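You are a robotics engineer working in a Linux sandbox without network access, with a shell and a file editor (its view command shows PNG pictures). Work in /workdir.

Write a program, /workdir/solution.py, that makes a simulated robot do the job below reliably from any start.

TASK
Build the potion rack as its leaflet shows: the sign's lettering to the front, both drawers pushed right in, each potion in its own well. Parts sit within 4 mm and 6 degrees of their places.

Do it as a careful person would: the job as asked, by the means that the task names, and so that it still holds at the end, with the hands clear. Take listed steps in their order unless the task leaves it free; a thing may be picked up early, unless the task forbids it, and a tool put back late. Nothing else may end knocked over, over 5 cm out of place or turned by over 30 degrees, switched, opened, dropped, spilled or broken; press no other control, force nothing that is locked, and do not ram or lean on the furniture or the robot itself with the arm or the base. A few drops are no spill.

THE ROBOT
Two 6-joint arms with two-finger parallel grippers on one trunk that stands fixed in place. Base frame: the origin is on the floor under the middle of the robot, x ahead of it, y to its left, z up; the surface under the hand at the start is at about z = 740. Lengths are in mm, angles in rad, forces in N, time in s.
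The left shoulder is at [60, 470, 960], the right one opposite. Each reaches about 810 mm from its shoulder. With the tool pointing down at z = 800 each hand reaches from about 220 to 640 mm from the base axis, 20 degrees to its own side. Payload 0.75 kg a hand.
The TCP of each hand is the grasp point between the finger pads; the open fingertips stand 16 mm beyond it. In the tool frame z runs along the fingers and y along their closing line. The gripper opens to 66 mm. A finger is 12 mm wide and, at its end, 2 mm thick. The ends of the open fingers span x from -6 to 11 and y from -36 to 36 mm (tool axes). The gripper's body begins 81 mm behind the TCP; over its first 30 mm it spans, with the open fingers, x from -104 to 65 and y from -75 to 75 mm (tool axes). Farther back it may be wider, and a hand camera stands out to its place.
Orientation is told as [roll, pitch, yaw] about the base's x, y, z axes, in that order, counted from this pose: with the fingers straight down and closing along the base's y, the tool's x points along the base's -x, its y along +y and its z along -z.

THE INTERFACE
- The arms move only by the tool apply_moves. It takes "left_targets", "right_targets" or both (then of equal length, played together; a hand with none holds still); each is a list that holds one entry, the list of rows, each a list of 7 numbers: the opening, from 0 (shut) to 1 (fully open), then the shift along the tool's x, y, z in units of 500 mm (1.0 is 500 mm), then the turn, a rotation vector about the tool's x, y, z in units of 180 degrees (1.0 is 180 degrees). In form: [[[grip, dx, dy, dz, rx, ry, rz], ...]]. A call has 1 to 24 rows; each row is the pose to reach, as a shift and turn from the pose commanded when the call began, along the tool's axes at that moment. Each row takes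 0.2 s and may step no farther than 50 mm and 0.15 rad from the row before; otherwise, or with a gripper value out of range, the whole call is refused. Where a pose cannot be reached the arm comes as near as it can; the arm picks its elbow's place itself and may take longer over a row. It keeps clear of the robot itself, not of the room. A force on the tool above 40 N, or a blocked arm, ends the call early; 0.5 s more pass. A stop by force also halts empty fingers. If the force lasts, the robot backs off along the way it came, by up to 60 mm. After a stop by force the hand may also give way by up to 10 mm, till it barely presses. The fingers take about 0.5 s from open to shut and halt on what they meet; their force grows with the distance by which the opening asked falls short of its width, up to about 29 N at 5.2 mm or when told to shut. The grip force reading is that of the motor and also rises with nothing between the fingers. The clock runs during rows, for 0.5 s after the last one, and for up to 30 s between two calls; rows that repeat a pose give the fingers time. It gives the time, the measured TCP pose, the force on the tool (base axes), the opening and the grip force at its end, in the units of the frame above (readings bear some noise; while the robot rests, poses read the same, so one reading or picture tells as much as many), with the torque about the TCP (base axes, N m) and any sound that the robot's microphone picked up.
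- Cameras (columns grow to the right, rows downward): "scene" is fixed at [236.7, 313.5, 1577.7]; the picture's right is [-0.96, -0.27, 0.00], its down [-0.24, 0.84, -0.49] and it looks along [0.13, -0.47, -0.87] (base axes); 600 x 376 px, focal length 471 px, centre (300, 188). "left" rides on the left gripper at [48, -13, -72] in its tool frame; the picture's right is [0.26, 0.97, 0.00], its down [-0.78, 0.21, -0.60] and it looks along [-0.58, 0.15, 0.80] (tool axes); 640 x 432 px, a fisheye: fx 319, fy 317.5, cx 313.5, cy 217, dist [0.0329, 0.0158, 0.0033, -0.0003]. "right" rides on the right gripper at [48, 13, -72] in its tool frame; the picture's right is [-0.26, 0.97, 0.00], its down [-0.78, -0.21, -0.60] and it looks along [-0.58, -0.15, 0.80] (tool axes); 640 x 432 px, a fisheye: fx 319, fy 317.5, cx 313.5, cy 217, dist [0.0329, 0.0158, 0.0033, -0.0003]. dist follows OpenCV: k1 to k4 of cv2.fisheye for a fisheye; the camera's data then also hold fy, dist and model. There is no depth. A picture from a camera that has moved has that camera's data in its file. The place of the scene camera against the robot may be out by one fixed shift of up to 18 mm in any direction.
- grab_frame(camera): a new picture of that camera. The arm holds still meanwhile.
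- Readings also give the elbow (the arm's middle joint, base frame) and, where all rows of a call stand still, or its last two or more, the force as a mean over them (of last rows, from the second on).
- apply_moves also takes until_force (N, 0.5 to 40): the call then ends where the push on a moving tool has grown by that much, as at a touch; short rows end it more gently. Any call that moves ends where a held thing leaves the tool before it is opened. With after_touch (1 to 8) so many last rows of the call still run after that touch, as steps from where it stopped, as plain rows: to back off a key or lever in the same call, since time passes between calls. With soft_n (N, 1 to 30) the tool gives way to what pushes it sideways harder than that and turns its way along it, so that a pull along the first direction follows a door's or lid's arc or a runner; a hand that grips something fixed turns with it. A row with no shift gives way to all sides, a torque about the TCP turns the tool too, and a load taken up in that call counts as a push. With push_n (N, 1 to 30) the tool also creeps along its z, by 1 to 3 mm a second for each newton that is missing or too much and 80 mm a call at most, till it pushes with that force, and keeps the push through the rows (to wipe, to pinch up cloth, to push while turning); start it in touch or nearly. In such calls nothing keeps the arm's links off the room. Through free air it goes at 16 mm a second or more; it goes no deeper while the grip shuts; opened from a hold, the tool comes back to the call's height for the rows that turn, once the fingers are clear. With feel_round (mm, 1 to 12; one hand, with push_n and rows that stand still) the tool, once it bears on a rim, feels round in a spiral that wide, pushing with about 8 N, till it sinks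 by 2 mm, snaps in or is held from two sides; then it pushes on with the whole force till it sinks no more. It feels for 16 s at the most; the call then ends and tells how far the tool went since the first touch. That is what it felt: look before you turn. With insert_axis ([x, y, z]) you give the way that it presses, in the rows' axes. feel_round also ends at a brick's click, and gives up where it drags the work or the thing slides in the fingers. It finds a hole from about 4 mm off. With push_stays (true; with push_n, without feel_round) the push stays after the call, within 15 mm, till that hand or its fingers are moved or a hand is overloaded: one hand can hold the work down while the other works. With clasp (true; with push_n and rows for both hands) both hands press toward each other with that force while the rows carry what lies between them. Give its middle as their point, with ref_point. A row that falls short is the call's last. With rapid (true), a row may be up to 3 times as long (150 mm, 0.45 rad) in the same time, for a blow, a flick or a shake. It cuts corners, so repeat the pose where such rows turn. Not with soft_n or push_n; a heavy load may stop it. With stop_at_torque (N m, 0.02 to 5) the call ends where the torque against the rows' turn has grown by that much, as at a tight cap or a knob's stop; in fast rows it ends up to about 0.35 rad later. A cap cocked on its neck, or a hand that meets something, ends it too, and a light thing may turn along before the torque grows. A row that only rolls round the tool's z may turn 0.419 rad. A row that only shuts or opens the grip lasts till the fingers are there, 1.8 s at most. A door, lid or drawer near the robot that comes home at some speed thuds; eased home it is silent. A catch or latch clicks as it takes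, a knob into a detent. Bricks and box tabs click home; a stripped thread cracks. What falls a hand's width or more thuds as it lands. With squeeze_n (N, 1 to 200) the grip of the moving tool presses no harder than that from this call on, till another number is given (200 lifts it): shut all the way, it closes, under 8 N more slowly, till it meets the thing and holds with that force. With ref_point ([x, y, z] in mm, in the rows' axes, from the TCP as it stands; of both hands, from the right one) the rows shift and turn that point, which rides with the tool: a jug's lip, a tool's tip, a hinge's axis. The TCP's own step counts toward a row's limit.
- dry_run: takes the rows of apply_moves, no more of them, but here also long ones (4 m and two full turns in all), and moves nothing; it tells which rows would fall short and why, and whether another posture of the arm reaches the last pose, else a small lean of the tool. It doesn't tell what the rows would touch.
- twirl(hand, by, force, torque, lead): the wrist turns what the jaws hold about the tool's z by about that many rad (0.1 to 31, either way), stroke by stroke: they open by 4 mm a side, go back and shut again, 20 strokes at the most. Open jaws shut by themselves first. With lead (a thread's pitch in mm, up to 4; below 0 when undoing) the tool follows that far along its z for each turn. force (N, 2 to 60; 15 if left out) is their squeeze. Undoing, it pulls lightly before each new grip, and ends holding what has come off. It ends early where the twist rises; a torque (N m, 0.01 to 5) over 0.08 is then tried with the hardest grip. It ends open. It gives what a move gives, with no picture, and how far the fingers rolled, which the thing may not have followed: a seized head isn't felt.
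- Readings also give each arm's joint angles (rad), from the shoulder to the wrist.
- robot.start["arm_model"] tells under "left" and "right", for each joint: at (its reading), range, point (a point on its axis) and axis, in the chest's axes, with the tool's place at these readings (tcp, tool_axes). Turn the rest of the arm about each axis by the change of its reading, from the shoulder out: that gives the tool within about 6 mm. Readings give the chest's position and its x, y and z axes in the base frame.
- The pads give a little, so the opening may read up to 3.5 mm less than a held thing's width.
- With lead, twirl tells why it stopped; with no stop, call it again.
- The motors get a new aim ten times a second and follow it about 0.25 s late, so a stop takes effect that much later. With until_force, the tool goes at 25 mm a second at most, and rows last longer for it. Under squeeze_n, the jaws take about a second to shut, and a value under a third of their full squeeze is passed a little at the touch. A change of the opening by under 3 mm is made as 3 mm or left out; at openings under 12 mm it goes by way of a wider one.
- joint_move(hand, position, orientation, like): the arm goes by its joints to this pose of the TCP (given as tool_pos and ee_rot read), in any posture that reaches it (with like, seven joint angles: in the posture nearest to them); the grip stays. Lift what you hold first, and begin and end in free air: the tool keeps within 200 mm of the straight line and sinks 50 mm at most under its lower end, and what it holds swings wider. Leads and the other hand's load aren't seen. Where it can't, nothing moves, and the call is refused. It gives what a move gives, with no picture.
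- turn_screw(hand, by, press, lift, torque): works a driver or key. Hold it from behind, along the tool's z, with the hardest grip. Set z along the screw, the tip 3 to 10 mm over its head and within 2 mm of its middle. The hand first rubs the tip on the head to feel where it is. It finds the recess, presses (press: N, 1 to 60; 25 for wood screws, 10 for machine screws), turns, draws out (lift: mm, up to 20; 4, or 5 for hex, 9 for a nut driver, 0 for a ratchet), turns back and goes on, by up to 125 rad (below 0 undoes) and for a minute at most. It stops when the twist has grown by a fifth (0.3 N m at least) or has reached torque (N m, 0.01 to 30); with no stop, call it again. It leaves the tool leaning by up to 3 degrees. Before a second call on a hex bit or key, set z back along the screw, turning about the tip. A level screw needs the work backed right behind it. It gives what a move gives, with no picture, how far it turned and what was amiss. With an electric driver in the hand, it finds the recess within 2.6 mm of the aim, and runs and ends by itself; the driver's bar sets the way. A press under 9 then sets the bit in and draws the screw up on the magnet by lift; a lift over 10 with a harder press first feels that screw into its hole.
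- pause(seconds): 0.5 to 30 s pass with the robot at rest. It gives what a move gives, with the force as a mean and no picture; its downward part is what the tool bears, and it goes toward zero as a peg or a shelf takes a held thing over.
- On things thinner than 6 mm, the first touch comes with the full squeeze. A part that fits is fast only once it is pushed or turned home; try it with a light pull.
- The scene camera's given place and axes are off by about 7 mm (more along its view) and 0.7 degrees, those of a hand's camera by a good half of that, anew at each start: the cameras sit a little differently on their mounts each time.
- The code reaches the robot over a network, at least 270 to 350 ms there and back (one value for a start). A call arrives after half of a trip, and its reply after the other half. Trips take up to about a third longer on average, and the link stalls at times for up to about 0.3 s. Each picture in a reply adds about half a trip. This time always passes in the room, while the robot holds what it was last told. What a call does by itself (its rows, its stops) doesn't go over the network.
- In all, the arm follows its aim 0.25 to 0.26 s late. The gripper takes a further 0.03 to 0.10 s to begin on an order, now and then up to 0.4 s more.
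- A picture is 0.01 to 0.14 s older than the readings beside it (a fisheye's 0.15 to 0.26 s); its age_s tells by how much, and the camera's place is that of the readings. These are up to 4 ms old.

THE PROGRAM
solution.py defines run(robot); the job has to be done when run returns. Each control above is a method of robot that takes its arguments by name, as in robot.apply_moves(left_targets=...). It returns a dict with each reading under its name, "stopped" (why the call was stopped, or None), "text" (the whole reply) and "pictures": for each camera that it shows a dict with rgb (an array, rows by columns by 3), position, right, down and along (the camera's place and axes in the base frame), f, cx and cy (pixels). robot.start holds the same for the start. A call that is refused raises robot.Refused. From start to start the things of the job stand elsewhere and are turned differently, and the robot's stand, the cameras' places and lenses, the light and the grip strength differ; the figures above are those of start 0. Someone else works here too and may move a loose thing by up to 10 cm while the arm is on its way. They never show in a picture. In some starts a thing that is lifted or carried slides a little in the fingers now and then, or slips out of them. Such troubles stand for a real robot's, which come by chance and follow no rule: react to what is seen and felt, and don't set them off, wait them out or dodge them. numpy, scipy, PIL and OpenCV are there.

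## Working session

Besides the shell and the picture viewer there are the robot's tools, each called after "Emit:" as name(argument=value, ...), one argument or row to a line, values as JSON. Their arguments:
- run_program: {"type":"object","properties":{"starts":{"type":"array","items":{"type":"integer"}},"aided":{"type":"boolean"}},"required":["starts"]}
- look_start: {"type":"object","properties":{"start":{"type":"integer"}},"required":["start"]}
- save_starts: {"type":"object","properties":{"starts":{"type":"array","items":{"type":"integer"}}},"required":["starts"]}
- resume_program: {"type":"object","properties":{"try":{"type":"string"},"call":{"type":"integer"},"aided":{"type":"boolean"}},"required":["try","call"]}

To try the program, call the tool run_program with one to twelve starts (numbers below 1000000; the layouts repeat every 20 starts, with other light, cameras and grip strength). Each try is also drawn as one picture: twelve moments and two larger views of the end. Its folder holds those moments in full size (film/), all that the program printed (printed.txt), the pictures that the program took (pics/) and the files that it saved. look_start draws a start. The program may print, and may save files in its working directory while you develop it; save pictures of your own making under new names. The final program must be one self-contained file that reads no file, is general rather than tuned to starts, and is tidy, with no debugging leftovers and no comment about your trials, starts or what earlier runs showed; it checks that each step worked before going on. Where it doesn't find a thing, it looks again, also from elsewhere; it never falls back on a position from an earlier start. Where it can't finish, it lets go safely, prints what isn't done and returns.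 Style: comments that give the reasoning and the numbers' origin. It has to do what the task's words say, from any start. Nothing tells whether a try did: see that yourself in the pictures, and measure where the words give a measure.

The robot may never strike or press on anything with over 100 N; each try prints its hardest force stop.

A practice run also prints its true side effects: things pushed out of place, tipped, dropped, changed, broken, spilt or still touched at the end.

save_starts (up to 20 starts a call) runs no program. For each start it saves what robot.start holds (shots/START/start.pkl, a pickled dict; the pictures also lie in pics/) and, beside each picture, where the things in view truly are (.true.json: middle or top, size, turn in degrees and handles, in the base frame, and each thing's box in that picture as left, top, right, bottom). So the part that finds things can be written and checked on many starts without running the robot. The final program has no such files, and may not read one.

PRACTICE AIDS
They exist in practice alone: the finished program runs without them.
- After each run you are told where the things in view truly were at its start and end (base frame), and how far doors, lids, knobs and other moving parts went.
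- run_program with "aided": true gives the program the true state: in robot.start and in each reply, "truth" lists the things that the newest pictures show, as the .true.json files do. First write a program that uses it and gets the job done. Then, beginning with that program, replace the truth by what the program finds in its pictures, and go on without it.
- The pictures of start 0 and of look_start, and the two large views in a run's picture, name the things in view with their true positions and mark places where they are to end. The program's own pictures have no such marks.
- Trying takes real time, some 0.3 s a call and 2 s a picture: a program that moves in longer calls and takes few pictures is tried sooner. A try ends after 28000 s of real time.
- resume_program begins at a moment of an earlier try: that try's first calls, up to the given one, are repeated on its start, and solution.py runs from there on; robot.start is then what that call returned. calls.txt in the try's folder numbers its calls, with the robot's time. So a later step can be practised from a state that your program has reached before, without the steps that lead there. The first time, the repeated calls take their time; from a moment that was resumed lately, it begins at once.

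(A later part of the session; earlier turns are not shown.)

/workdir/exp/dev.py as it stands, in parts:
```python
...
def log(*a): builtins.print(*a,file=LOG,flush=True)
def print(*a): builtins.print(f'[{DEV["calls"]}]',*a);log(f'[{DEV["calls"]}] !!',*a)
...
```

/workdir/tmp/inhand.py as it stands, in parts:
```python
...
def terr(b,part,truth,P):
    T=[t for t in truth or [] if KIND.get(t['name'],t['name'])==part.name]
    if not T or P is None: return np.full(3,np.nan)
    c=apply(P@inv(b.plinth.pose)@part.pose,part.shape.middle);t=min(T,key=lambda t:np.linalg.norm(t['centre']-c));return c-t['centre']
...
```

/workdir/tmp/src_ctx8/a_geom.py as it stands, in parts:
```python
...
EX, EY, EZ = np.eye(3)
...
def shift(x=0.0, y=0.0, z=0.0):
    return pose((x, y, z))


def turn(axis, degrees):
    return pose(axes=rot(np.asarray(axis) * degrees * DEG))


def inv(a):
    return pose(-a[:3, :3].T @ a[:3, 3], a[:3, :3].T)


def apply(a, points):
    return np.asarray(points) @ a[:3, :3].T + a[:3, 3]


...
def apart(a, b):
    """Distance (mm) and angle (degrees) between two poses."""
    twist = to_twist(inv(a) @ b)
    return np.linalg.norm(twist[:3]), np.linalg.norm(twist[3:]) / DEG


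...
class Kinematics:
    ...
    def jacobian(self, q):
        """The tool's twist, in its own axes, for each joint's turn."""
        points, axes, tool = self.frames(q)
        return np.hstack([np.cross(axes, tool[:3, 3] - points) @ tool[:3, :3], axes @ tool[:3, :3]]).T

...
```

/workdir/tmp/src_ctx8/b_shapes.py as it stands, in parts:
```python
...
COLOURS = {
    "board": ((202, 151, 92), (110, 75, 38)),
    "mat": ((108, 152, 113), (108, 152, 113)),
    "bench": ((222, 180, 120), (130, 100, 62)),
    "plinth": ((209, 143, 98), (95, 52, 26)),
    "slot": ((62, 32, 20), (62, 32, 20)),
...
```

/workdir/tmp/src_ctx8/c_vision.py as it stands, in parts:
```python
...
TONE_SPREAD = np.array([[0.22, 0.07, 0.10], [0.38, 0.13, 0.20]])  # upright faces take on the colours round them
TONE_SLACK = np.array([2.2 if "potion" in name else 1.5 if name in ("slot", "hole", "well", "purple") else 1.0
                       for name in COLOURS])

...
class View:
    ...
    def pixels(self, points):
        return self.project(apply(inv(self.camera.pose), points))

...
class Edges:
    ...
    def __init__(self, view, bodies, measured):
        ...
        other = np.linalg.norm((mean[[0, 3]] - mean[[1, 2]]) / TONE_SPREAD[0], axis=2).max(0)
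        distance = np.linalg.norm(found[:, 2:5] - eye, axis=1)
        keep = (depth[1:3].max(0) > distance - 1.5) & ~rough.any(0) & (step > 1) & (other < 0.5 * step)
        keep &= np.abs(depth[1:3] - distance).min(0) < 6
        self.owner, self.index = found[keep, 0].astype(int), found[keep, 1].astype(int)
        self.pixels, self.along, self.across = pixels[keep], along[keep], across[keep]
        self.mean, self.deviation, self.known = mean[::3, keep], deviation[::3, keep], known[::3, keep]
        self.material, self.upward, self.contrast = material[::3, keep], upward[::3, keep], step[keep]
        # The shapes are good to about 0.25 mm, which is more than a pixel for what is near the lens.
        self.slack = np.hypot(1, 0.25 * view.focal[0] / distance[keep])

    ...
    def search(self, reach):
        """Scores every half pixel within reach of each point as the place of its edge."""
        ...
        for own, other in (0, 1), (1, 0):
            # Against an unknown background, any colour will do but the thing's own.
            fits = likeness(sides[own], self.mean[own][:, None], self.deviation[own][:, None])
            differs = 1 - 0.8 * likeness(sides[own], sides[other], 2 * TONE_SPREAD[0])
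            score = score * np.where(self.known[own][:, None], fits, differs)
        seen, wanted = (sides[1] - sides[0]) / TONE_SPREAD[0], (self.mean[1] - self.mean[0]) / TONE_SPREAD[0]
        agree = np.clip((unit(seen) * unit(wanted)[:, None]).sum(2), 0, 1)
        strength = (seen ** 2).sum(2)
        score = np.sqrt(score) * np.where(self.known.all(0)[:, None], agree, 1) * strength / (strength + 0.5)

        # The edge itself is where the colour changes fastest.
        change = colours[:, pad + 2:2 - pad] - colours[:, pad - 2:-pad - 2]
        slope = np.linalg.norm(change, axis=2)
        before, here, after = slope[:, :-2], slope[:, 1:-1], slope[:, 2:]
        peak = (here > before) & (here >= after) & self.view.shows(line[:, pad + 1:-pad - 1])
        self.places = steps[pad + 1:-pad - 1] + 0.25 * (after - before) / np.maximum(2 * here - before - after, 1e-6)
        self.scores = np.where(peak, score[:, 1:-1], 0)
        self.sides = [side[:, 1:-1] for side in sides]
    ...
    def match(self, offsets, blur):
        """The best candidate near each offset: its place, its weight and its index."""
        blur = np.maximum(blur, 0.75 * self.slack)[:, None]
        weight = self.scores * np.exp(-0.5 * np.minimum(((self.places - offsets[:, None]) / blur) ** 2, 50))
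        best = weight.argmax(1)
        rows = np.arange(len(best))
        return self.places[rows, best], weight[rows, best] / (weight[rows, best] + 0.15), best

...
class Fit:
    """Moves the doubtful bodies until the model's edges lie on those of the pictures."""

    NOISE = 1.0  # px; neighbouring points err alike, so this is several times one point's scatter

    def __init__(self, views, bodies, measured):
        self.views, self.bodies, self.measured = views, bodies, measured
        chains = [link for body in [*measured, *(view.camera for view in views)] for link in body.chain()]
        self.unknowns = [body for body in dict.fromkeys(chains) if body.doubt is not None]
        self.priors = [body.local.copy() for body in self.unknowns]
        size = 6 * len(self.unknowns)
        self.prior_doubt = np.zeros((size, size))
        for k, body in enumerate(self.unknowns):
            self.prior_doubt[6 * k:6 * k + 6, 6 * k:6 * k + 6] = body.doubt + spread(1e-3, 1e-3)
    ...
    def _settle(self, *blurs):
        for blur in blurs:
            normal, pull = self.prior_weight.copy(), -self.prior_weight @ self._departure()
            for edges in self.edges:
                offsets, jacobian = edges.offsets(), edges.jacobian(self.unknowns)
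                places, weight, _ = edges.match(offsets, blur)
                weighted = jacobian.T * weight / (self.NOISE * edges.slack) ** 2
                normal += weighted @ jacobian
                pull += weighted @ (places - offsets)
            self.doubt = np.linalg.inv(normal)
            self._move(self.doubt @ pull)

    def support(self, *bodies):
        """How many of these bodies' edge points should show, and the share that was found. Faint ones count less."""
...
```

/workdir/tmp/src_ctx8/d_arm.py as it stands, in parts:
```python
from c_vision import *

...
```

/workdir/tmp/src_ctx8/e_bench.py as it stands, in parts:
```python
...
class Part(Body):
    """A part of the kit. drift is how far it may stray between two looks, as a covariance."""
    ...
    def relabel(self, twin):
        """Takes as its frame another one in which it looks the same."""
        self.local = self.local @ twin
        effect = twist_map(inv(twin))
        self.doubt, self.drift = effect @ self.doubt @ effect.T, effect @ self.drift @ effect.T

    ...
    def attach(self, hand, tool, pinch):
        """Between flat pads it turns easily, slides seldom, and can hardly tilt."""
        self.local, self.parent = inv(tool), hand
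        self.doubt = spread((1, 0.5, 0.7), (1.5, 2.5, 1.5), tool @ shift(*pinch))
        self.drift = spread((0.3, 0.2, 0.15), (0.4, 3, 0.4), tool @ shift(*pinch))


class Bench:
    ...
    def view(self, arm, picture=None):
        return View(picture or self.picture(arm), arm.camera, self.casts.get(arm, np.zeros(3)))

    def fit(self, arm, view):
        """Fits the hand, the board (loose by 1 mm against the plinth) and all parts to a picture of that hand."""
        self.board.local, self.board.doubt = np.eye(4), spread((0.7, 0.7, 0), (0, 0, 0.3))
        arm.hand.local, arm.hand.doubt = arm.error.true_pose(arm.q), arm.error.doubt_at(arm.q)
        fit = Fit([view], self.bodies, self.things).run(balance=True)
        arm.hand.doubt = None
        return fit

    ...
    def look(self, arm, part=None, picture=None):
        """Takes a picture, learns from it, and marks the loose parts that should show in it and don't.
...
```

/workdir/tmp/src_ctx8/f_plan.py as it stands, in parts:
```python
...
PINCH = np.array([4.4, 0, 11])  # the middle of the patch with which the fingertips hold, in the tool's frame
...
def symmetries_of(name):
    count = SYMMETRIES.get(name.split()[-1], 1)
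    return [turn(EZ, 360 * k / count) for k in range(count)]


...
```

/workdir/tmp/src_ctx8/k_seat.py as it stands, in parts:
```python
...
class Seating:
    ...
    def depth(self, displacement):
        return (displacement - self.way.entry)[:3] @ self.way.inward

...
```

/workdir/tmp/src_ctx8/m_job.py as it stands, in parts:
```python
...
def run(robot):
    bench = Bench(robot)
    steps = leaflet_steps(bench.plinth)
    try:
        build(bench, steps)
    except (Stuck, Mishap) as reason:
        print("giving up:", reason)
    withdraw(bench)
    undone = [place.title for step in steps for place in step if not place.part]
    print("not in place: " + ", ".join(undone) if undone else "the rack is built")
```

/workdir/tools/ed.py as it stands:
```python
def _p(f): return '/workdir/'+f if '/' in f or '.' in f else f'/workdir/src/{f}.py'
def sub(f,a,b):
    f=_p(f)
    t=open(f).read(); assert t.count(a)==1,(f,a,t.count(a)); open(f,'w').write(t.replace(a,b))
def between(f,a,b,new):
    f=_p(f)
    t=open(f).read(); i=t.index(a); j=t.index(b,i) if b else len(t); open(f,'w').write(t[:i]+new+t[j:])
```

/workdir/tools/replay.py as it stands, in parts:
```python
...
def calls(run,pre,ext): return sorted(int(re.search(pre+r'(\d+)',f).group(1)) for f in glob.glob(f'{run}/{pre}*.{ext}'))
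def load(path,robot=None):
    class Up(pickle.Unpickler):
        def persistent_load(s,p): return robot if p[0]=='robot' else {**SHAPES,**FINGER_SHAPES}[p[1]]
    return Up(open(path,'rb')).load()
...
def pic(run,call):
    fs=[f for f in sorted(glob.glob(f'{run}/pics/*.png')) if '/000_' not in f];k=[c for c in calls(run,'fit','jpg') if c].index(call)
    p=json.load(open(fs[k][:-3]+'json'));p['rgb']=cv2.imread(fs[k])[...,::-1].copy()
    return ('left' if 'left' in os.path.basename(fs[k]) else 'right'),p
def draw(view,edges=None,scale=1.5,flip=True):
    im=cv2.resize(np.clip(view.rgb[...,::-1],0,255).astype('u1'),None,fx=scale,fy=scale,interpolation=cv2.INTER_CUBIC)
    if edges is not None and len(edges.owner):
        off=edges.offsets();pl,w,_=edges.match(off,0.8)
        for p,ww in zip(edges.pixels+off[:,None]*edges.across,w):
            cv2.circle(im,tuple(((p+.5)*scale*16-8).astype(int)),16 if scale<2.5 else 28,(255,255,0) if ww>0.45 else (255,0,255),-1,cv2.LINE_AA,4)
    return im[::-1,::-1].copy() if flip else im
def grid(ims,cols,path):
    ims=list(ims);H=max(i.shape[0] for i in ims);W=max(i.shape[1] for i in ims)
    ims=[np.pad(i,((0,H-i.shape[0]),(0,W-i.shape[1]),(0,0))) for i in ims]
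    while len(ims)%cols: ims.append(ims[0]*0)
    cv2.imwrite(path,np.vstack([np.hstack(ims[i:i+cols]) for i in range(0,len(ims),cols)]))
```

View /workdir/tmp/m.png

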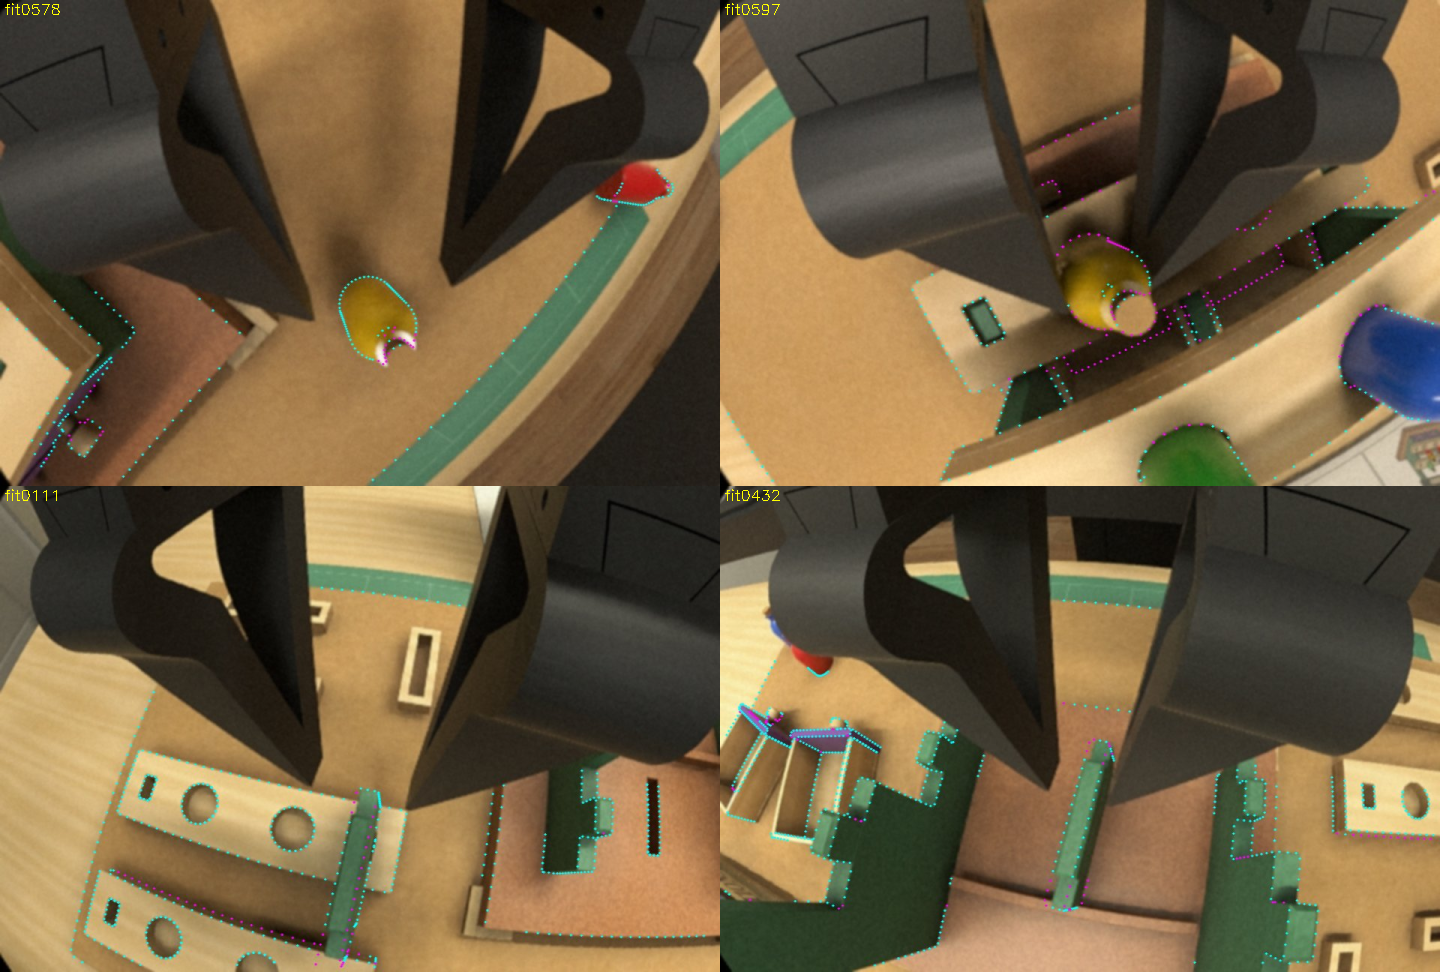

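```bash
cd /workdir && cat > tools/why.py <<'E'
import sys,re,glob
# why.py run... : context before each mishap (first few per run)
n=int(sys.argv[1]);most=int(sys.argv[2])
for run in sys.argv[3:]:
    L=[l.rstrip() for l in open(f'runs/{run}/log.txt') if 'lean' not in l[:12] and 'sweep' not in l[:12] and not l.startswith('==')]
    shown=set();k=0;print('#####',run)
    for i,l in enumerate(L):
        if '!!' in l and 'real' not in l and 'is built' not in l:
            k+=1
            if k>most: break
            for j in range(max(i-n,0),i+1):
                if j not in shown: print(re.sub(r' hand\[[^\]]*\]','',re.sub(r' +',' ',L[j]))[:190]);shown.add(j)
E
./py tools/why.py 5 3 029_start201 029_start202 029_start205 029_start209 029_start200 | grep -v "SOUND\|STOPPED"
```

```text
##### 029_start201
[190] seat lower tread R 1.4 p[ 0 20 9] z[ -0 0 -10] cam[ 1 -10 -0] str549 pivot[0. 0. 0.] entry[-2. -1.3 12.6 0. -7. 0. ]
 look193 r marks=142,0.97 tread=82,0.99 w=41.3 slid[0.9 0.3] at[-29.8 -3. 84. -0.5 -6.7 0.2] err[ 0.4 0. -0.1]
 look195 r marks=137,0.95 tread=80,0.99 w=41.3 slid[0.9 0.3] at[-32.6 -1.6 72.6 -0.2 -6.9 0.1] err[0.6 0.4 0.5]
 look202 r marks=138,0.96 tread=84,0.99 w=41.3 slid[2. 4.9] at[-30.2 -2.1 64.2 4.7 -6.8 0.3] err[1. 0.4 0.2]
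 look205 r marks=106,0.93 tread=77,0.98 w=41.3 slid[ 3.3 10.6] at[-30.3 -2.1 63.2 5.3 -2.5 0.4] err[0.4 0.3 0.2]
[206] !! seating lower tread -> False [-2.5 -2. 27.4 4.7 -2. 0.3]
 look208 r marks=128,0.98 tread=80,0.95 w=41.3 slid[ 3.3 10.6] at[-31.6 1.8 86.8 -0. -6.7 -0.2] err[0.5 0.8 0.7]
[208] !! the tread has slid in the fingers
 look560 r marks=155,0.84 yellow potion=37,0.90 w=20.5 slid[1.7 2.7] at[-27.8 -29.3 65.6 -5. 2.9 0.5] err[ 1.5 -0.1 3.5]
 look563 r marks=167,0.82 yellow potion=37,0.80 w=20.5 slid[1.8 2.8] at[-27.3 -28.8 64.8 -0.1 -0.8 0.1] err[ 1.3 -0.8 3.8]
 look570 r marks=163,0.83 yellow potion=41,0.81 w=20.5 slid[1.6 3.7] at[-27.5 -28.3 64.5 0.2 -2. 0.6] err[ 0.6 -1.4 3.5]
 look577 r marks=160,0.85 yellow potion=38,0.74 w=20.5 slid[1.3 4.8] at[-27.4 -28.4 64.1 0.1 -2. 0.4] err[ 0.7 -1.4 3.1]
 look584 r marks=158,0.87 yellow potion=40,0.80 w=20.5 slid[1.2 6.1] at[-28. -28.6 63.7 0. -2.1 0.4] err[ 1.1 -1.6 2.7]
[585] !! seating yellow potion -> False [ 0.3 -1.4 24.4 -0.2 -1.8 0. ]
##### 029_start202
[494] seat yellow potion R 2.3 p[ 0 0 44] z[ 5 -1 -9] cam[ 8 -2 5] str461 pivot[7.8 7.8 0. ] entry[-1.6 -1.6 7. -4.9 4.9 0. ]
 look497 r marks=374,0.83 yellow potion=32,0.59 w=8.2 slid[3.2 0.6] at[-30.9 -28. 91. -4.8 5. 0. ] err[0.3 0.1 1.8]
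 look499 r marks=309,0.81 yellow potion=30,0.49 w=8.2 slid[3.1 0.2] at[-31.3 -30.7 75. -4.9 5.4 -0.4] err[ 0.1 -0.6 1.8]
 look507 r marks=253,0.81 yellow potion=34,0.50 w=8.2 slid[3.4 1.7] at[-31.2 -29.7 63.9 -5.1 6.3 -0. ] err[-0.4 -0.5 1.6]
 look510 r marks=270,0.84 yellow potion=33,0.42 w=8.2 slid[3.3 1.4] at[-29.2 -29.8 62.3 -0.8 -0.3 0.4] err[-0.3 -1.4 1.2] DOUBT:yellow potion
[510] !! the yellow potion isn't where it was
[518] seat yellow potion R 2.3 p[ 0 0 44] z[ 5 -1 -9] cam[ 8 -2 5] str461 pivot[7.8 7.8 0. ] entry[-1.6 -1.6 7. -4.9 4.9 0. ]
 look521 r marks=369,0.83 yellow potion=28,0.51 w=8.2 slid[3.7 0.9] at[-31.1 -27.1 90.7 -4.3 4.3 0.2] err[ 0.8 -1.2 2.6]
 look523 r marks=312,0.85 yellow potion=34,0.68 w=8.2 slid[3. 1.3] at[-32.3 -32. 72.9 -5.8 6. -0.2] err[ 0.3 -0.5 0.7]
 look531 r marks=246,0.80 yellow potion=33,0.58 w=8.2 slid[3. 1.3] at[-30.4 -30.5 62. -6.2 4.5 0.1] err[-0.4 -0.8 -0.3]
 look534 r marks=281,0.85 yellow potion=29,0.74 w=8.2 slid[ 3. 11.8] at[-19.4 -32.3 63.5 -4.2 -12.3 1.5] err[ 4.3 -2.6 1.9]
[535] !! seating yellow potion -> False [ 9. -3.9 24.9 -4.2 -12. 1.5]
 look537 r marks=321,0.82 yellow potion=38,0.26 w=8.2 slid[ 3.2 12.3] at[-30.7 -29.4 90.3 -5.1 4.7 0.1] err[ 5.3 -3.2 1.1] DOUBT:yellow potion
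[537] !! the yellow potion isn't where it was
##### 029_start205
 look140 l marks=17,1.00 tread=80,0.84 at[-154.1 193.3 0.3 -0.3 -0. -161.5] err[-1.1 0.3 0.3]
 look142 l marks=13,1.00 tread=82,0.84 at[-154.1 193.3 0.3 -0.2 0.1 -161.5] err[-1.1 0.3 0.3]
 look146 l marks=6,1.00 tread=90,0.93 w=41.4 slid[1. 0.3] at[-154.6 194.2 33.1 0. 0.4 18.7] err[-1.6 0.3 0.1]
[146] seat lower tread L 1.5 p[ 0 20 9] z[ 0 -4 -9] cam[-0 9 -4] str562 pivot[0. 0. 0.] entry[-2. 1.3 12.6 0. -7. 0. ]
[147] !! the left arm stopped short: stopped in row 5 (left hand): the held thing left the tool; the commanded pose is now the measured one
[148] !! the tread has slipped out
 look421 r marks=201,0.97 green potion=87,0.95 at[-125.5 -191.4 0.5 -0. 0.1 151.8] err[ 0.5 -0.4 0.5]
 look425 r marks=200,0.98 green potion=78,0.94 w=20.6 slid[0.4 1.7] at[-125.5 -194.1 33.9 -1. -1.6 -13.1] err[-0.1 -0.6 0.8]
[425] seat green potion R 2.6 p[ 0 0 21] z[ 7 2 -7] cam[-7 -2 -7] str506 pivot[7.8 7.8 0. ] entry[-1.6 -1.6 7. -4.9 4.9 0. ]
 look428 r marks=358,0.92 green potion=66,0.79 w=20.6 slid[0.4 2.7] at[ 12.5 -32.3 124.1 -5.4 4.4 0.1] err[0.4 0. 0.9]
 look430 r marks=342,0.89 green potion=66,0.75 w=20.6 slid[0.8 5.5] at[ 14.3 -26.7 115.6 -3.7 2.5 -0.1] err[0.4 0.9 0.5]
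[430] !! the green potion has slid in the fingers
##### 029_start209
 refit sign 2 views 383,0.92 moved[-0.1 0.3 -0. 0.1 -0.1 0.1] err[-0. 1. 1.] 1s
 sits sign True [-0. 1. 1. -0.1 -0.1 0.2]
[248] settle_in sign [-0. 1. 1. -0.1 -0.1 0.2]
[248] pick_up drawer R 1.1 p[-19 0 21] z[ 5 -1 -9] cam[-8 2 -5] str428
 look251 r marks=88,0.98 drawer=112,0.03 at[ -6.3 -270.1 -1.6 0.5 1. -15.1] err[-29. -43.3 -1.6] DOUBT:drawer
[251] !! the drawer isn't where it was
 look418 l marks=424,0.92 green potion=61,0.95 at[ 16.4 -26.9 100.6 0.8 2.6 0.2] err[ 1.5 0.8 -2.4]
 look422 l marks=369,0.90 green potion=64,0.89 at[ 16.6 -26.9 100.7 0.6 2.5 0.2] err[ 1.7 0.8 -2.3]
 look429 l marks=326,0.93 green potion=79,0.83 w=7.8 slid[4. 0.3] at[ 16.7 -25.9 132.3 3.5 -0.9 165.2] err[ 2.7 0.7 -1.7]
[429] seat green potion L 2.1 p[ 0 0 44] z[ 4 -3 -9] cam[-7 4 -5] str531 pivot[ 7.8 -7.8 0. ] entry[-1.6 1.6 7. 4.9 4.9 -0. ]
 look432 l marks=333,0.93 green potion=79,0.87 w=7.8 slid[4.4 0.5] at[ 10.3 -26.3 129.9 4.6 5.4 0.3] err[ 1.6 0.7 -1.3]
[432] !! the green potion has slid in the fingers
##### 029_start200
 look80 l marks=160,0.99 side=10,0.90 w=7.0 slid[0.7 0.3] at[ 27.6 246.3 33.8 0.2 -0. -89.9] err[-0.5 1.1 -0.2]
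[80] hand_over side [335.4 -14.1 857.3] R 0.0 p[22 0 76] z[-4 6 -7] cam[3 8 5] str469
 look82 l marks=269,0.98 side=48,0.98 w=7.0 slid[1.3 1. ] at[-103.4 123.6 105.4 6. 52. -93.3] err[-0.5 0.3 1.1]
 look84 r marks=159,0.92 side=118,0.94 at[-104.4 124.7 107.1 6.2 52.5 -92.9] err[-1.2 0.9 -0.8]
 look88 r marks=127,0.95 side=109,0.88 at[-104.3 125.3 107.9 6.8 52.9 -92.9] err[-1.4 1.9 -2.4]
[92] !! the fingers missed the side
[115] seat right side R 3.9 p[22 0 76] z[ 0 -0 -10] cam[-10 0 -0] str496 pivot[34. 0. 0.] entry[-4. -1.8 14. -3. 7.8 0. ]
 look119 r marks=143,0.91 side=74,0.92 w=7.0 slid[3.6 1.2] at[ 0.8 -69.4 42.6 -3.6 8.6 -0.2] err[0.1 0.7 1.5]
 look121 r marks=118,0.86 side=74,0.92 w=7.0 slid[3.9 1.3] at[ 3.7 -66.5 31.7 -2.7 7.6 0.1] err[-0.4 1.4 0.9]
 look129 r marks=116,0.94 side=51,0.91 w=7.0 slid[4. 2.2] at[ -0.4 -66.4 15.7 -3.1 8.9 0.1] err[1.2 1.1 0.6]
 look141 r marks=118,0.95 side=44,0.87 w=7.0 slid[ 5.5 12.4] at[ -4.1 -66.3 14.5 -0.3 9.8 -0.1] err[ 0.8 0.1 -0.7]
[142] !! seating right side -> False [-12.5 -0.3 29.3 -0.6 10.3 0.1]
 look144 r marks=148,0.96 side=62,0.91 w=7.0 slid[ 5.3 12.1] at[ 3.9 -63.8 44.7 3.8 7.4 -0. ] err[ 1.4 0.8 -0.1]
[144] !! the side has slid in the fingers
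```

```bash
cd /workdir && cat > tools/touch.py <<'E'
import sys,re,glob,collections,numpy as np
R=collections.defaultdict(list)
for f in sorted(sum([glob.glob(f'runs/{p}*/log.txt') for p in sys.argv[1:]],[])):
    L=open(f).read().split('\n');err=None;first=True;title=None
    for l in L:
        if re.match(r'\[\d+\] seat ',l): title=' '.join(l.split()[2:4]);title=title.split()[-1] if title.split()[-1] in('side','tread','drawer','potion') else title.split()[0];first=True
        m=re.search(r'w=.* err\[([^\]]*)\]',l)
        if m and first: err=np.array(m.group(1).split(),float)
        if l.strip().startswith('lean') and first and title: d=float(l.split()[-1]);first=False;rec=[d,err,f[5:17]]
        if 'seating' in l and '->' in l:
            if not first: R[title].append((*rec,'True' in l))
            first=True
for k,v in R.items():
    if k=='drawer': continue
    d=np.array([r[0] for r in v]);e=np.array([r[1] for r in v]);ok=np.array([r[3] for r in v])
    good=np.abs(e[:,2])<5
    print(k,len(v),'ok',ok.sum(),'depth %.1f+-%.1f'%(d[good].mean(),d[good].std()),'errz %.1f+-%.1f'%(e[good,2].mean(),e[good,2].std()),'sum %.1f+-%.1f'%((d+e[:,2])[good].mean(),(d+e[:,2])[good].std()),'xy',e[good,:2].mean(0).round(1),e[good,:2].std(0).round(1))
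    print('   fails:',[(r[0],float(r[1][2]),r[2][9:]) for r in v if not r[3] and '207' not in r[2]])
E
./py tools/touch.py 028 029
```

```text
side 30 ok 28 depth 1.9+-2.0 errz 0.4+-0.6 sum 2.3+-2.2 xy [ 0.3 -0.1] [0.6 0.6]
   fails: [(1.1, -0.2, '128'), (6.2, 0.9, '200')]
divider 26 ok 15 depth 0.0+-2.4 errz 0.9+-1.7 sum 0.9+-1.4 xy [0.1 0.2] [1.4 0.5]
   fails: []
tread 46 ok 26 depth 1.5+-2.6 errz 0.9+-0.4 sum 2.4+-2.7 xy [-0.2  0.3] [0.5 0.7]
   fails: [(0.6, 0.5, '201'), (2.3, 1.1, '210')]
sign 15 ok 14 depth 7.5+-2.5 errz 0.5+-1.4 sum 8.0+-2.8 xy [0.2 0.5] [1.3 1.4]
   fails: [(6.9, -3.9, '134')]
potion 56 ok 52 depth 2.1+-2.8 errz 1.0+-0.8 sum 3.1+-3.0 xy [ 0.4 -0.1] [0.6 0.6]
   fails: [(-1.1, 1.6, '156'), (3.2, 2.8, '200'), (-0.6, 1.4, '201'), (1.1, 0.7, '202')]
```

```bash
cd /workdir && cat tmp/snaps.py; cat tools/off.py; ls tmp/*.py tools/*.py; grep -h "potion=.* w=20" runs/02[89]*/log.txt | awk '{print $0}' | sed -E 's/.* (red|green|blue|yellow) potion=([0-9]+),([0-9.]+) w=.*err\[ *([-0-9.]+) +([-0-9.]+) +([-0-9.]+) *\].*/\1 \3 \6/' | awk '{n[$1]++;s[$1]+=$2;e[$1]+=$3;q[$1]+=$3*$3} END{for(k in n) print k,n[k],s[k]/n[k],e[k]/n[k],sqrt(q[k]/n[k]-(e[k]/n[k])^2)}'
```

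```text
import sys;sys.path.insert(0,'/workdir/tmp')
from inhand import *
out=collections.defaultdict(list)
for run in sys.argv[1:]:
    for n in calls(run,'snap','pkl'):
        b,truth,P=load(f'{run}/snap{n}.pkl');name,p=pic(run,n);arm=b.arms[name=='right'];part=arm.held
        if part is None: continue
        e0=terr(b,part,truth,P);b.look(arm,part,p);e=terr(b,part,truth,P)
        out[part.kind].append([*e,part.support[1]])
        if (np.linalg.norm(e)>2.6 and np.linalg.norm(e)>np.linalg.norm(e0)-0.5 and np.linalg.norm(e-e0)>0.8) or part.support[1]<0.56 or (np.linalg.norm(e0)>3 and np.linalg.norm(e-e0)>2): print(run[-8:],n,part.name,'%d,%.2f'%part.support,e0,'->',e)
for k,v in out.items():
    v=np.array(v);print(k,len(v),'mean',np.nanmean(v[:,:3],0).round(2).tolist(),'p90',np.nanpercentile(np.abs(v[:,:3]),90,axis=0),'share',np.percentile(v[:,3],[0,3,10,50]).round(2).tolist())
import sys; sys.path.insert(0,'/workdir/src')
import glob,importlib,os
mod=os.path.basename(sorted(glob.glob('/workdir/src/[a-y]_*.py'))[-1])[:-3]
exec(f'from {mod} import *')
import pickle,json,time
np.set_printoptions(precision=1,suppress=True,linewidth=200)
KIND={'stepped side':'side','drawer divider':'divider','bottle tread':'tread','herb drawer':'drawer','potions sign':'sign'}
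def truthpose(t): return shift(t['centre'][0],t['centre'][1],t['foot_top_z'][0])@turn(EZ,t['yaw']+90)
def tw(T): t=to_twist(T);return np.r_[t[:3],t[3:]/DEG]
def alltruth(st):
    th={}
    for c in ['scene','left','right']:
        for t in json.load(open(f'/workdir/shots/{st}/pics/000_{c}.true.json'))['things']: th[(t['name'],tuple(t['centre']))]=t
    return list(th.values())
class Fake:
    def __init__(s,st): s.start=pickle.load(open(f'/workdir/shots/{st}/start.pkl','rb'))
def offline(st):
    b=Bench(Fake(st));T=alltruth(st)
    for t in T:
        n=KIND.get(t['name'],t['name'])
        if n=='potion rack plinth': b.plinth.local=truthpose(t)
        elif n in SHAPES: b.parts.append(Body(n,truthpose(t),SHAPES[n]))
    if not any(p.name=='divider' for p in b.parts): b.parts.append(Body('divider',b.plinth.pose@shift(60,148,0),SHAPES['divider']))
    return b
tmp/cal.py
tmp/col.py
tmp/dark.py
tmp/det.py
tmp/det2.py
tmp/det3.py
tmp/det4.py
tmp/det5.py
tmp/gba.py
tmp/inhand.py
tmp/inhand2.py
tmp/leaf.py
tmp/mat.py
tmp/pba.py
tmp/pl.py
tmp/plan.py
tmp/r23.py
tmp/r24.py
tmp/signrect.py
tmp/sim.py
tmp/snaps.py
tmp/sv.py
tmp/t.py
tmp/t1.py
tmp/t2.py
tools/ba.py
tools/build.py
tools/dv.py
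tools/ed.py
tools/mont.py
tools/off.py
tools/plot.py
tools/replay.py
tools/touch.py
tools/truth.py
tools/vx.py
tools/why.py
tools/xlib.py
red 66 0.740152 0.843939 0.876136
yellow 123 0.616341 2.2878 1.17788
blue 50 0.8008 0.804 0.44089
green 38 0.772105 0.915789 0.438014
```

```bash
cd /workdir && cat tmp/inhand.py | head -30; cat > tmp/pot.py <<'E'
import sys;sys.path.insert(0,'/workdir/tmp')
from inhand import *
ims=[]
def crop(view,edges,part,s=5,half=62):
    c=view.pixels(apply(part.pose,part.shape.middle+(0,0,6))[None])[0].astype(int);im=draw(view,edges,s,False)
    x0,y0=np.clip(c-half,0,view.size-2*half)
    return im[y0*s:(y0+2*half)*s,x0*s:(x0+2*half)*s][::-1,::-1]
for run,n in [('029_start200',589),('029_start201',560),('029_start202',499),('029_start205',428)]:
    run='runs/'+run
    b,truth,P=load(f'{run}/snap{n}.pkl');name,p=pic(run,n);arm=b.arms[name=='right'];part=arm.held
    v=b.view(arm,p);f=b.fit(arm,v);print(terr(b,part,truth,P),f.support(part))
    ims+=[cv2.resize(crop(v,e,part),None,fx=.6,fy=.6,interpolation=cv2.INTER_AREA) for e in (None,f.edges[0])]
grid(ims[::2]+ims[1::2],4,'tmp/m.png')
E
./py tmp/pot.py
```

```text
import sys;sys.path.insert(0,'/workdir/tmp')
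from replay import *
KIND={'stepped side':'side','drawer divider':'divider','bottle tread':'tread','herb drawer':'drawer','potions sign':'sign'}
def terr(b,part,truth,P):
    T=[t for t in truth or [] if KIND.get(t['name'],t['name'])==part.name]
    if not T or P is None: return np.full(3,np.nan)
    c=apply(P@inv(b.plinth.pose)@part.pose,part.shape.middle);t=min(T,key=lambda t:np.linalg.norm(t['centre']-c));return c-t['centre']
def score(fit,part):
    s=0
    for e in fit.edges:
        mine=e.owner==fit.bodies.index(part);w=np.minimum(e.contrast/4,1)**2*mine
        s+=w@e.match(e.offsets(),0.8)[1]
    return s
np.set_printoptions(precision=1,suppress=True,linewidth=200)
if __name__=='__main__':
  for run in sys.argv[1:]:
    for n in calls(run,'snap','pkl'):
        b,truth,P=load(f'{run}/snap{n}.pkl');name,p=pic(run,n);arm=b.arms[name=='right'];part=arm.held
        if part is None: continue
        view=b.view(arm,p);prior=part.local.copy();doubt=part.doubt
        f=b.fit(arm,view);s0=f.support(part);w0=score(f,part);e0=terr(b,part,truth,P);l0=part.local.copy()
        saved=[(x,x.doubt) for x in b.things if x is not part]
        for x,_ in saved: x.doubt=None
        part.local=prior;part.doubt=25*part.drift
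        f=Fit([view],b.bodies,[part]).run();s1=f.support(part);w1=score(f,part);e1=terr(b,part,truth,P)
        d=to_twist(inv(arm.grasp.tool@shift(*PINCH))@inv(l0)@part.local@arm.grasp.tool@shift(*PINCH))
        n0,n1=np.linalg.norm(e0),np.linalg.norm(e1)
        if max(n0,n1)>2 or w1-w0>1.5: print(run[-11:],n,part.name,'%d,%.2f %.1f'%(*s0,w0),e0,'| %d,%.2f %+.1f'%(*s1,w1-w0),e1,'moved',d[[0,2]],round(d[4]/DEG,1))
[ 0.  -0.9  2.5] (45, np.float64(0.45904786889010535))
[1.  0.1 1.4] (49, np.float64(0.6530612244897959))
[-0.  -0.7  1.7] (29, np.float64(0.5223682443640729))
[0.2 0.  1. ] (65, np.float64(0.7463520985923815))
```

View /workdir/tmp/m.png

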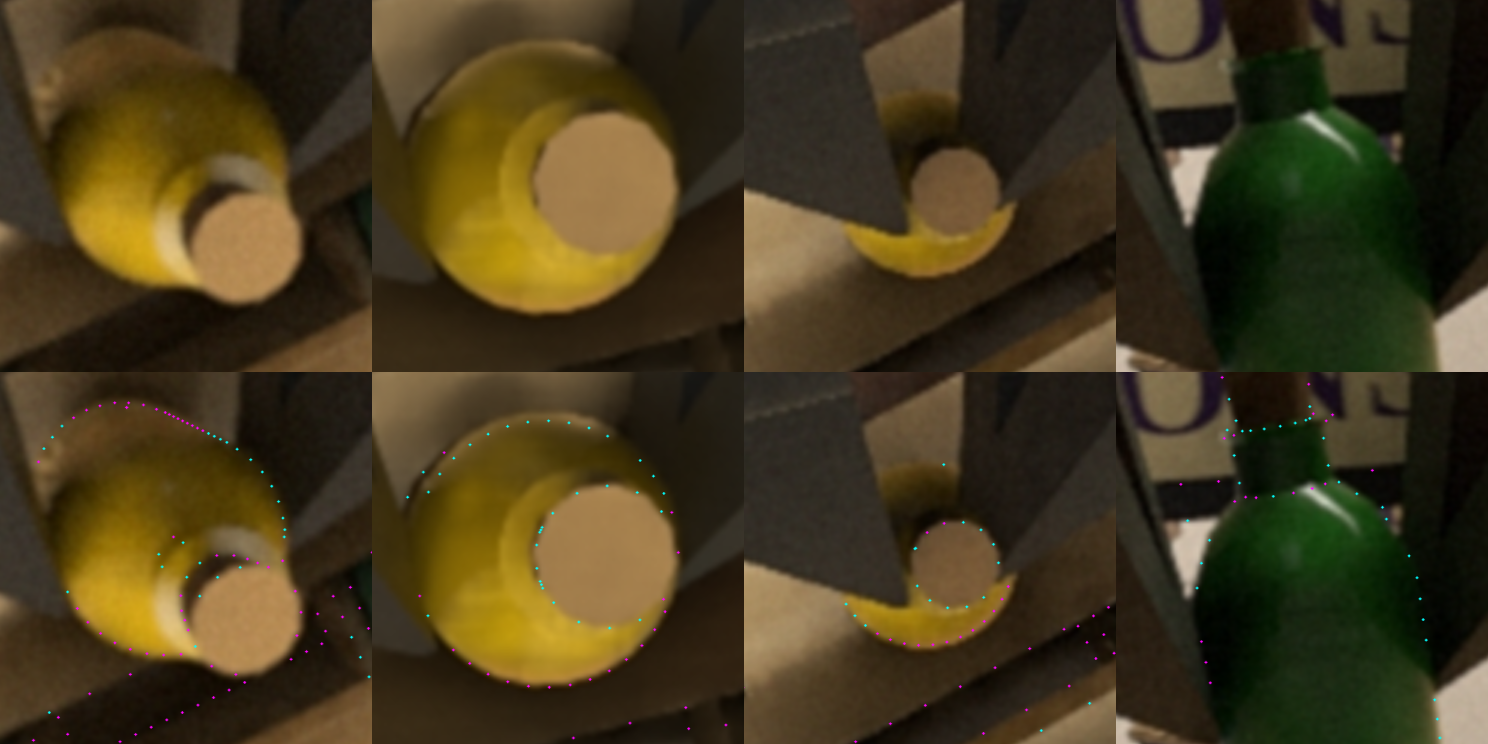

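```bash
cd /workdir && ls -l --time-style=+%H:%M runs/029_*/film.png | awk '{print $6,$7}'; cat > tmp/chain.py <<'E'
import sys;sys.path.insert(0,'/workdir/tmp')
from inhand import *
from multiprocessing import Pool
cv2.setNumThreads(1)
KINDS=sys.argv[1].split(',')
def one(run):
    out=[];last=None
    for n in calls(run,'snap','pkl'):
        b,truth,P=load(f'{run}/snap{n}.pkl')
        arms=[a for a in b.arms if a.held and a.held.parent is a.hand and a.held.kind in KINDS]
        if not arms: last=None;continue
        name,p=pic(run,n);arm=b.arms[name=='right'];part=arm.held
        if part is None: continue
        if last and last[0]==(name,part.name) and part.doubt[4,4]+part.doubt[3,3]+part.doubt[5,5]<last[4]*0.97:
            tw_=min(symmetries_of(part.name),key=lambda t:apart(last[1]@t,part.local)[1]);keep=part.drift
            if apart(last[1]@tw_,part.local)[1]<12:
                part.local,part.doubt,part.drift=last[1:4];part.relabel(tw_)
        probe=Part(part.name);probe.attach(arm.hand,arm.grasp.tool,PINCH);fresh=np.trace(probe.doubt[3:,3:])
        b.look(arm,part,p);e=terr(b,part,truth,P);last=((name,part.name),part.local,part.doubt,part.drift,fresh)
        good=part.support[1];wrong=np.nan
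        if n%3==0:
            pinch=shift(*PINCH);part.local=pinch@turn(EY,25*(-1)**n)@shift(4*(-1)**(n//2))@inv(pinch)@part.local
            wrong=b.fit(arm,b.view(arm,p)).support(part)[1]
        out.append((part.name,*e,good,wrong,run[-3:],n))
    return out
if __name__=='__main__':
    runs=sorted(sum([glob.glob(f'runs/{p}*') for p in sys.argv[2:]],[]));runs=[r for r in runs if not r.endswith(('207','210'))]
    R=sum(Pool(2).map(one,runs,1),[])
    for k in sorted({r[0] for r in R}):
        v=np.array([r[1:6] for r in R if r[0]==k and not(r[6]=='200' and r[7]>700)])
        print(k,len(v),'mean',np.nanmean(v[:,:3],0).round(2).tolist(),'p90',np.nanpercentile(np.abs(v[:,:3]),90,axis=0),'max',np.nanmax(np.abs(v[:,:3]),0),'share',np.percentile(v[:,3],[0,3,10,50]).round(2).tolist(),'wrong',np.nanpercentile(v[:,4],[50,90,100]).round(2).tolist())
E
export OMP_NUM_THREADS=1 OPENBLAS_NUM_THREADS=1; time ./py tmp/chain.py potion 028 029
```

```text
00:00 runs/029_start200/film.png
00:00 runs/029_start201/film.png
00:00 runs/029_start202/film.png
00:00 runs/029_start203/film.png
00:00 runs/029_start205/film.png
00:00 runs/029_start206/film.png
00:00 runs/029_start207/film.png
00:00 runs/029_start209/film.png
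00:00 runs/029_start210/film.png
00:00 runs/029_start217/film.png
blue potion 60 mean [0.39, -0.32, 0.77] p90 [1.  1.2 1.4] max [1.6 1.7 1.9] share [0.59, 0.65, 0.69, 0.85] wrong [0.33, 0.51, 0.55]
green potion 79 mean [0.46, -0.04, 0.64] p90 [1.6 1.2 1.6] max [3.  1.9 2.2] share [0.48, 0.64, 0.72, 0.83] wrong [0.26, 0.52, 0.57]
red potion 77 mean [0.22, -0.25, 0.51] p90 [1.1 0.9 1.1] max [1.8 1.5 1.9] share [0.56, 0.59, 0.65, 0.77] wrong [0.2, 0.54, 0.63]
yellow potion 135 mean [0.39, -0.37, 1.82] p90 [1.2 1.2 3. ] max [6.5 3.2 5.3] share [0.29, 0.39, 0.45, 0.67] wrong [0.18, 0.37, 0.5]
real	1m38.333s
user	3m1.846s
sys	0m11.220s
```

```bash
cd /workdir && export OMP_NUM_THREADS=1 OPENBLAS_NUM_THREADS=1; (time ./py tmp/chain.py side,divider,tread,sign,drawer 028 029) 2>&1 | grep -v "^$\|user\|sys"; ./py - <<'E'
from ed import *
sub('c_vision',"""TONE_SLACK = np.array([2.2 if "potion" in name else 1.5 if name in ("slot", "hole", "well", "purple") else 1.0
                       for name in COLOURS])""","""GLASS = np.array(["potion" in name for name in COLOURS])
TONE_SLACK = np.where(GLASS, 2.2, [1.5 if name in ("slot", "hole", "well", "purple") else 1.0 for name in COLOURS])""")
sub('c_vision',"""        score = np.sqrt(score) * np.where(self.known.all(0)[:, None], agree, 1) * strength / (strength + 0.5)
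""","""        # The rim of a bottle mirrors what is round it, so there the step in colour can't be foretold.
        foretold = self.known.all(0) & ~GLASS[self.material].any(0)
        score = np.sqrt(score) * np.where(foretold[:, None], agree, 0.5 + agree / 2) * strength / (strength + 0.5)
""")
E
sed -i 's/np.where(foretold\[:, None\], agree, 0.5 + agree \/ 2)/np.where(foretold[:, None], agree, 1)/' src/c_vision.py; ./py tmp/chain.py potion 028 029
```

```text
divider 72 mean [0.44, 0.12, -0.12] p90 [1.6 0.9 2. ] max [1.9 1.6 3.4] share [0.71, 0.8, 0.83, 0.92] wrong [0.48, 0.64, 0.74]
drawer 125 mean [0.05, -0.35, -0.06] p90 [1.2 1.3 1. ] max [2.5 2.8 1.5] share [0.73, 0.77, 0.84, 0.96] wrong [0.24, 0.32, 0.47]
side 176 mean [0.17, 0.05, 0.47] p90 [1.1 1.1 1.4] max [2.1 2.5 4.4] share [0.67, 0.77, 0.83, 0.91] wrong [0.43, 0.6, 0.82]
sign 87 mean [0.6, 0.2, -0.5] p90 [3.8 2.5 4.4] max [5.4 3.4 6.6] share [0.65, 0.68, 0.71, 0.83] wrong [0.3, 0.43, 0.66]
tread 136 mean [-0.03, 0.24, 0.66] p90 [1.  1.3 1.2] max [1.6 2.6 1.9] share [0.63, 0.73, 0.82, 0.93] wrong [0.19, 0.32, 0.4]
real	1m19.575s
blue potion 60 mean [0.43, -0.34, 0.83] p90 [1.2 1.3 1.4] max [1.6 1.7 1.9] share [0.76, 0.82, 0.87, 0.96] wrong [0.42, 0.57, 0.62]
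green potion 79 mean [0.47, -0.03, 0.74] p90 [1.6 1.2 1.9] max [3.1 1.8 2.7] share [0.62, 0.69, 0.77, 0.91] wrong [0.35, 0.6, 0.62]
red potion 77 mean [0.26, -0.27, 0.57] p90 [1.2 0.9 1.2] max [1.9 1.7 2.1] share [0.58, 0.62, 0.68, 0.81] wrong [0.32, 0.54, 0.73]
yellow potion 135 mean [0.19, -0.27, 1.62] p90 [1.  1.  2.7] max [1.6 1.4 3.5] share [0.56, 0.6, 0.63, 0.74] wrong [0.31, 0.52, 0.66]
```

```bash
cd /workdir && export OMP_NUM_THREADS=1 OPENBLAS_NUM_THREADS=1; ./py - <<'E'
from ed import *
sub('c_vision',"""        # The shapes are good to about 0.25 mm""","""        self.outward = np.sign(np.diff(np.clip(depth[1:3] - distance, 1.5, 3), axis=0)[0, keep])  # 0 along creases
        # The shapes are good to about 0.25 mm""")
sub('c_vision',"""                weighted = jacobian.T * weight / (self.NOISE * edges.slack) ** 2
""","""                weight = weight / (self.NOISE * edges.slack) ** 2
                # Blur and gloss swell or shrink a thing's outline as a whole, which mustn't pass for a change of distance.
                swell = (edges.owner == np.unique(edges.owner)[:, None]) * edges.outward * edges.slack
                blamed = (swell * weight @ jacobian).T / (swell ** 2 @ weight + self.SWELL ** -2)
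                weighted = (jacobian.T - blamed @ swell) * weight
""")
sub('c_vision',"""several times one point's scatter
""","""several times one point's scatter
    SWELL = 0.7  # px
""")
E
sed -i 's/^        print(k,len(v),/        print([(r[6],r[7],np.round(r[1:4],1).tolist()) for r in R if r[0]==k and np.linalg.norm(r[1:4])>3.6][::4]) if os.environ.get("V") else 0\n        print(k,len(v),/' tmp/chain.py; V=1 ./py tmp/chain.py potion,side,divider,tread,sign,drawer 028 029
```

```text
[]
blue potion 60 mean [0.43, -0.26, 0.71] p90 [1.1 1.2 1.2] max [1.6 1.7 1.7] share [0.72, 0.81, 0.85, 0.95] wrong [0.41, 0.56, 0.62]
[('134', 152, [4.1, -1.1, -0.6]), ('201', 170, [1.5, 1.1, -3.1])]
divider 72 mean [0.45, 0.06, 0.0] p90 [1.6 1.1 1.7] max [4.1 1.7 3.5] share [0.61, 0.76, 0.83, 0.9] wrong [0.43, 0.62, 0.63]
[]
drawer 125 mean [0.06, -0.34, 0.0] p90 [1.1 1.2 1. ] max [2.5 2.8 1.4] share [0.72, 0.76, 0.83, 0.95] wrong [0.24, 0.37, 0.93]
[('209', 429, [3.2, 0.7, -2.2])]
green potion 79 mean [0.44, -0.05, 0.64] p90 [1.7 1.3 1.6] max [3.5 1.8 2.3] share [0.62, 0.68, 0.75, 0.9] wrong [0.34, 0.62, 0.64]
[('217', 467, [0.2, 0.4, -3.7])]
red potion 77 mean [0.2, -0.2, 0.24] p90 [1.1 0.9 1.6] max [2.5 1.5 4.4] share [0.57, 0.62, 0.67, 0.83] wrong [0.31, 0.55, 0.64]
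[('202', 89, [1.4, -3.2, 5.1])]
side 176 mean [0.14, -0.0, 0.32] p90 [1.  1.1 1.1] max [2.  3.2 5.1] share [0.67, 0.76, 0.83, 0.91] wrong [0.38, 0.59, 0.84]
[('134', 272, [5.2, 2.3, -3.2]), ('134', 291, [3.7, 1.9, -5.1]), ('134', 315, [5.3, 3.1, -5.8]), ('203', 277, [-0.2, 3.4, 1.2])]
sign 87 mean [0.6, 0.27, -0.52] p90 [3.7 2.5 4.5] max [5.3 3.4 7. ] share [0.65, 0.67, 0.71, 0.83] wrong [0.29, 0.45, 0.68]
[]
tread 136 mean [-0.09, 0.19, 0.63] p90 [0.9 1.3 1.2] max [1.6 2.3 1.8] share [0.6, 0.73, 0.81, 0.93] wrong [0.18, 0.34, 0.42]
[('200', 660, [0.0, -0.6, 3.6])]
yellow potion 135 mean [0.22, -0.27, 1.47] p90 [1.  0.9 2.6] max [1.4 1.5 3.6] share [0.56, 0.6, 0.63, 0.75] wrong [0.29, 0.5, 0.6]
```

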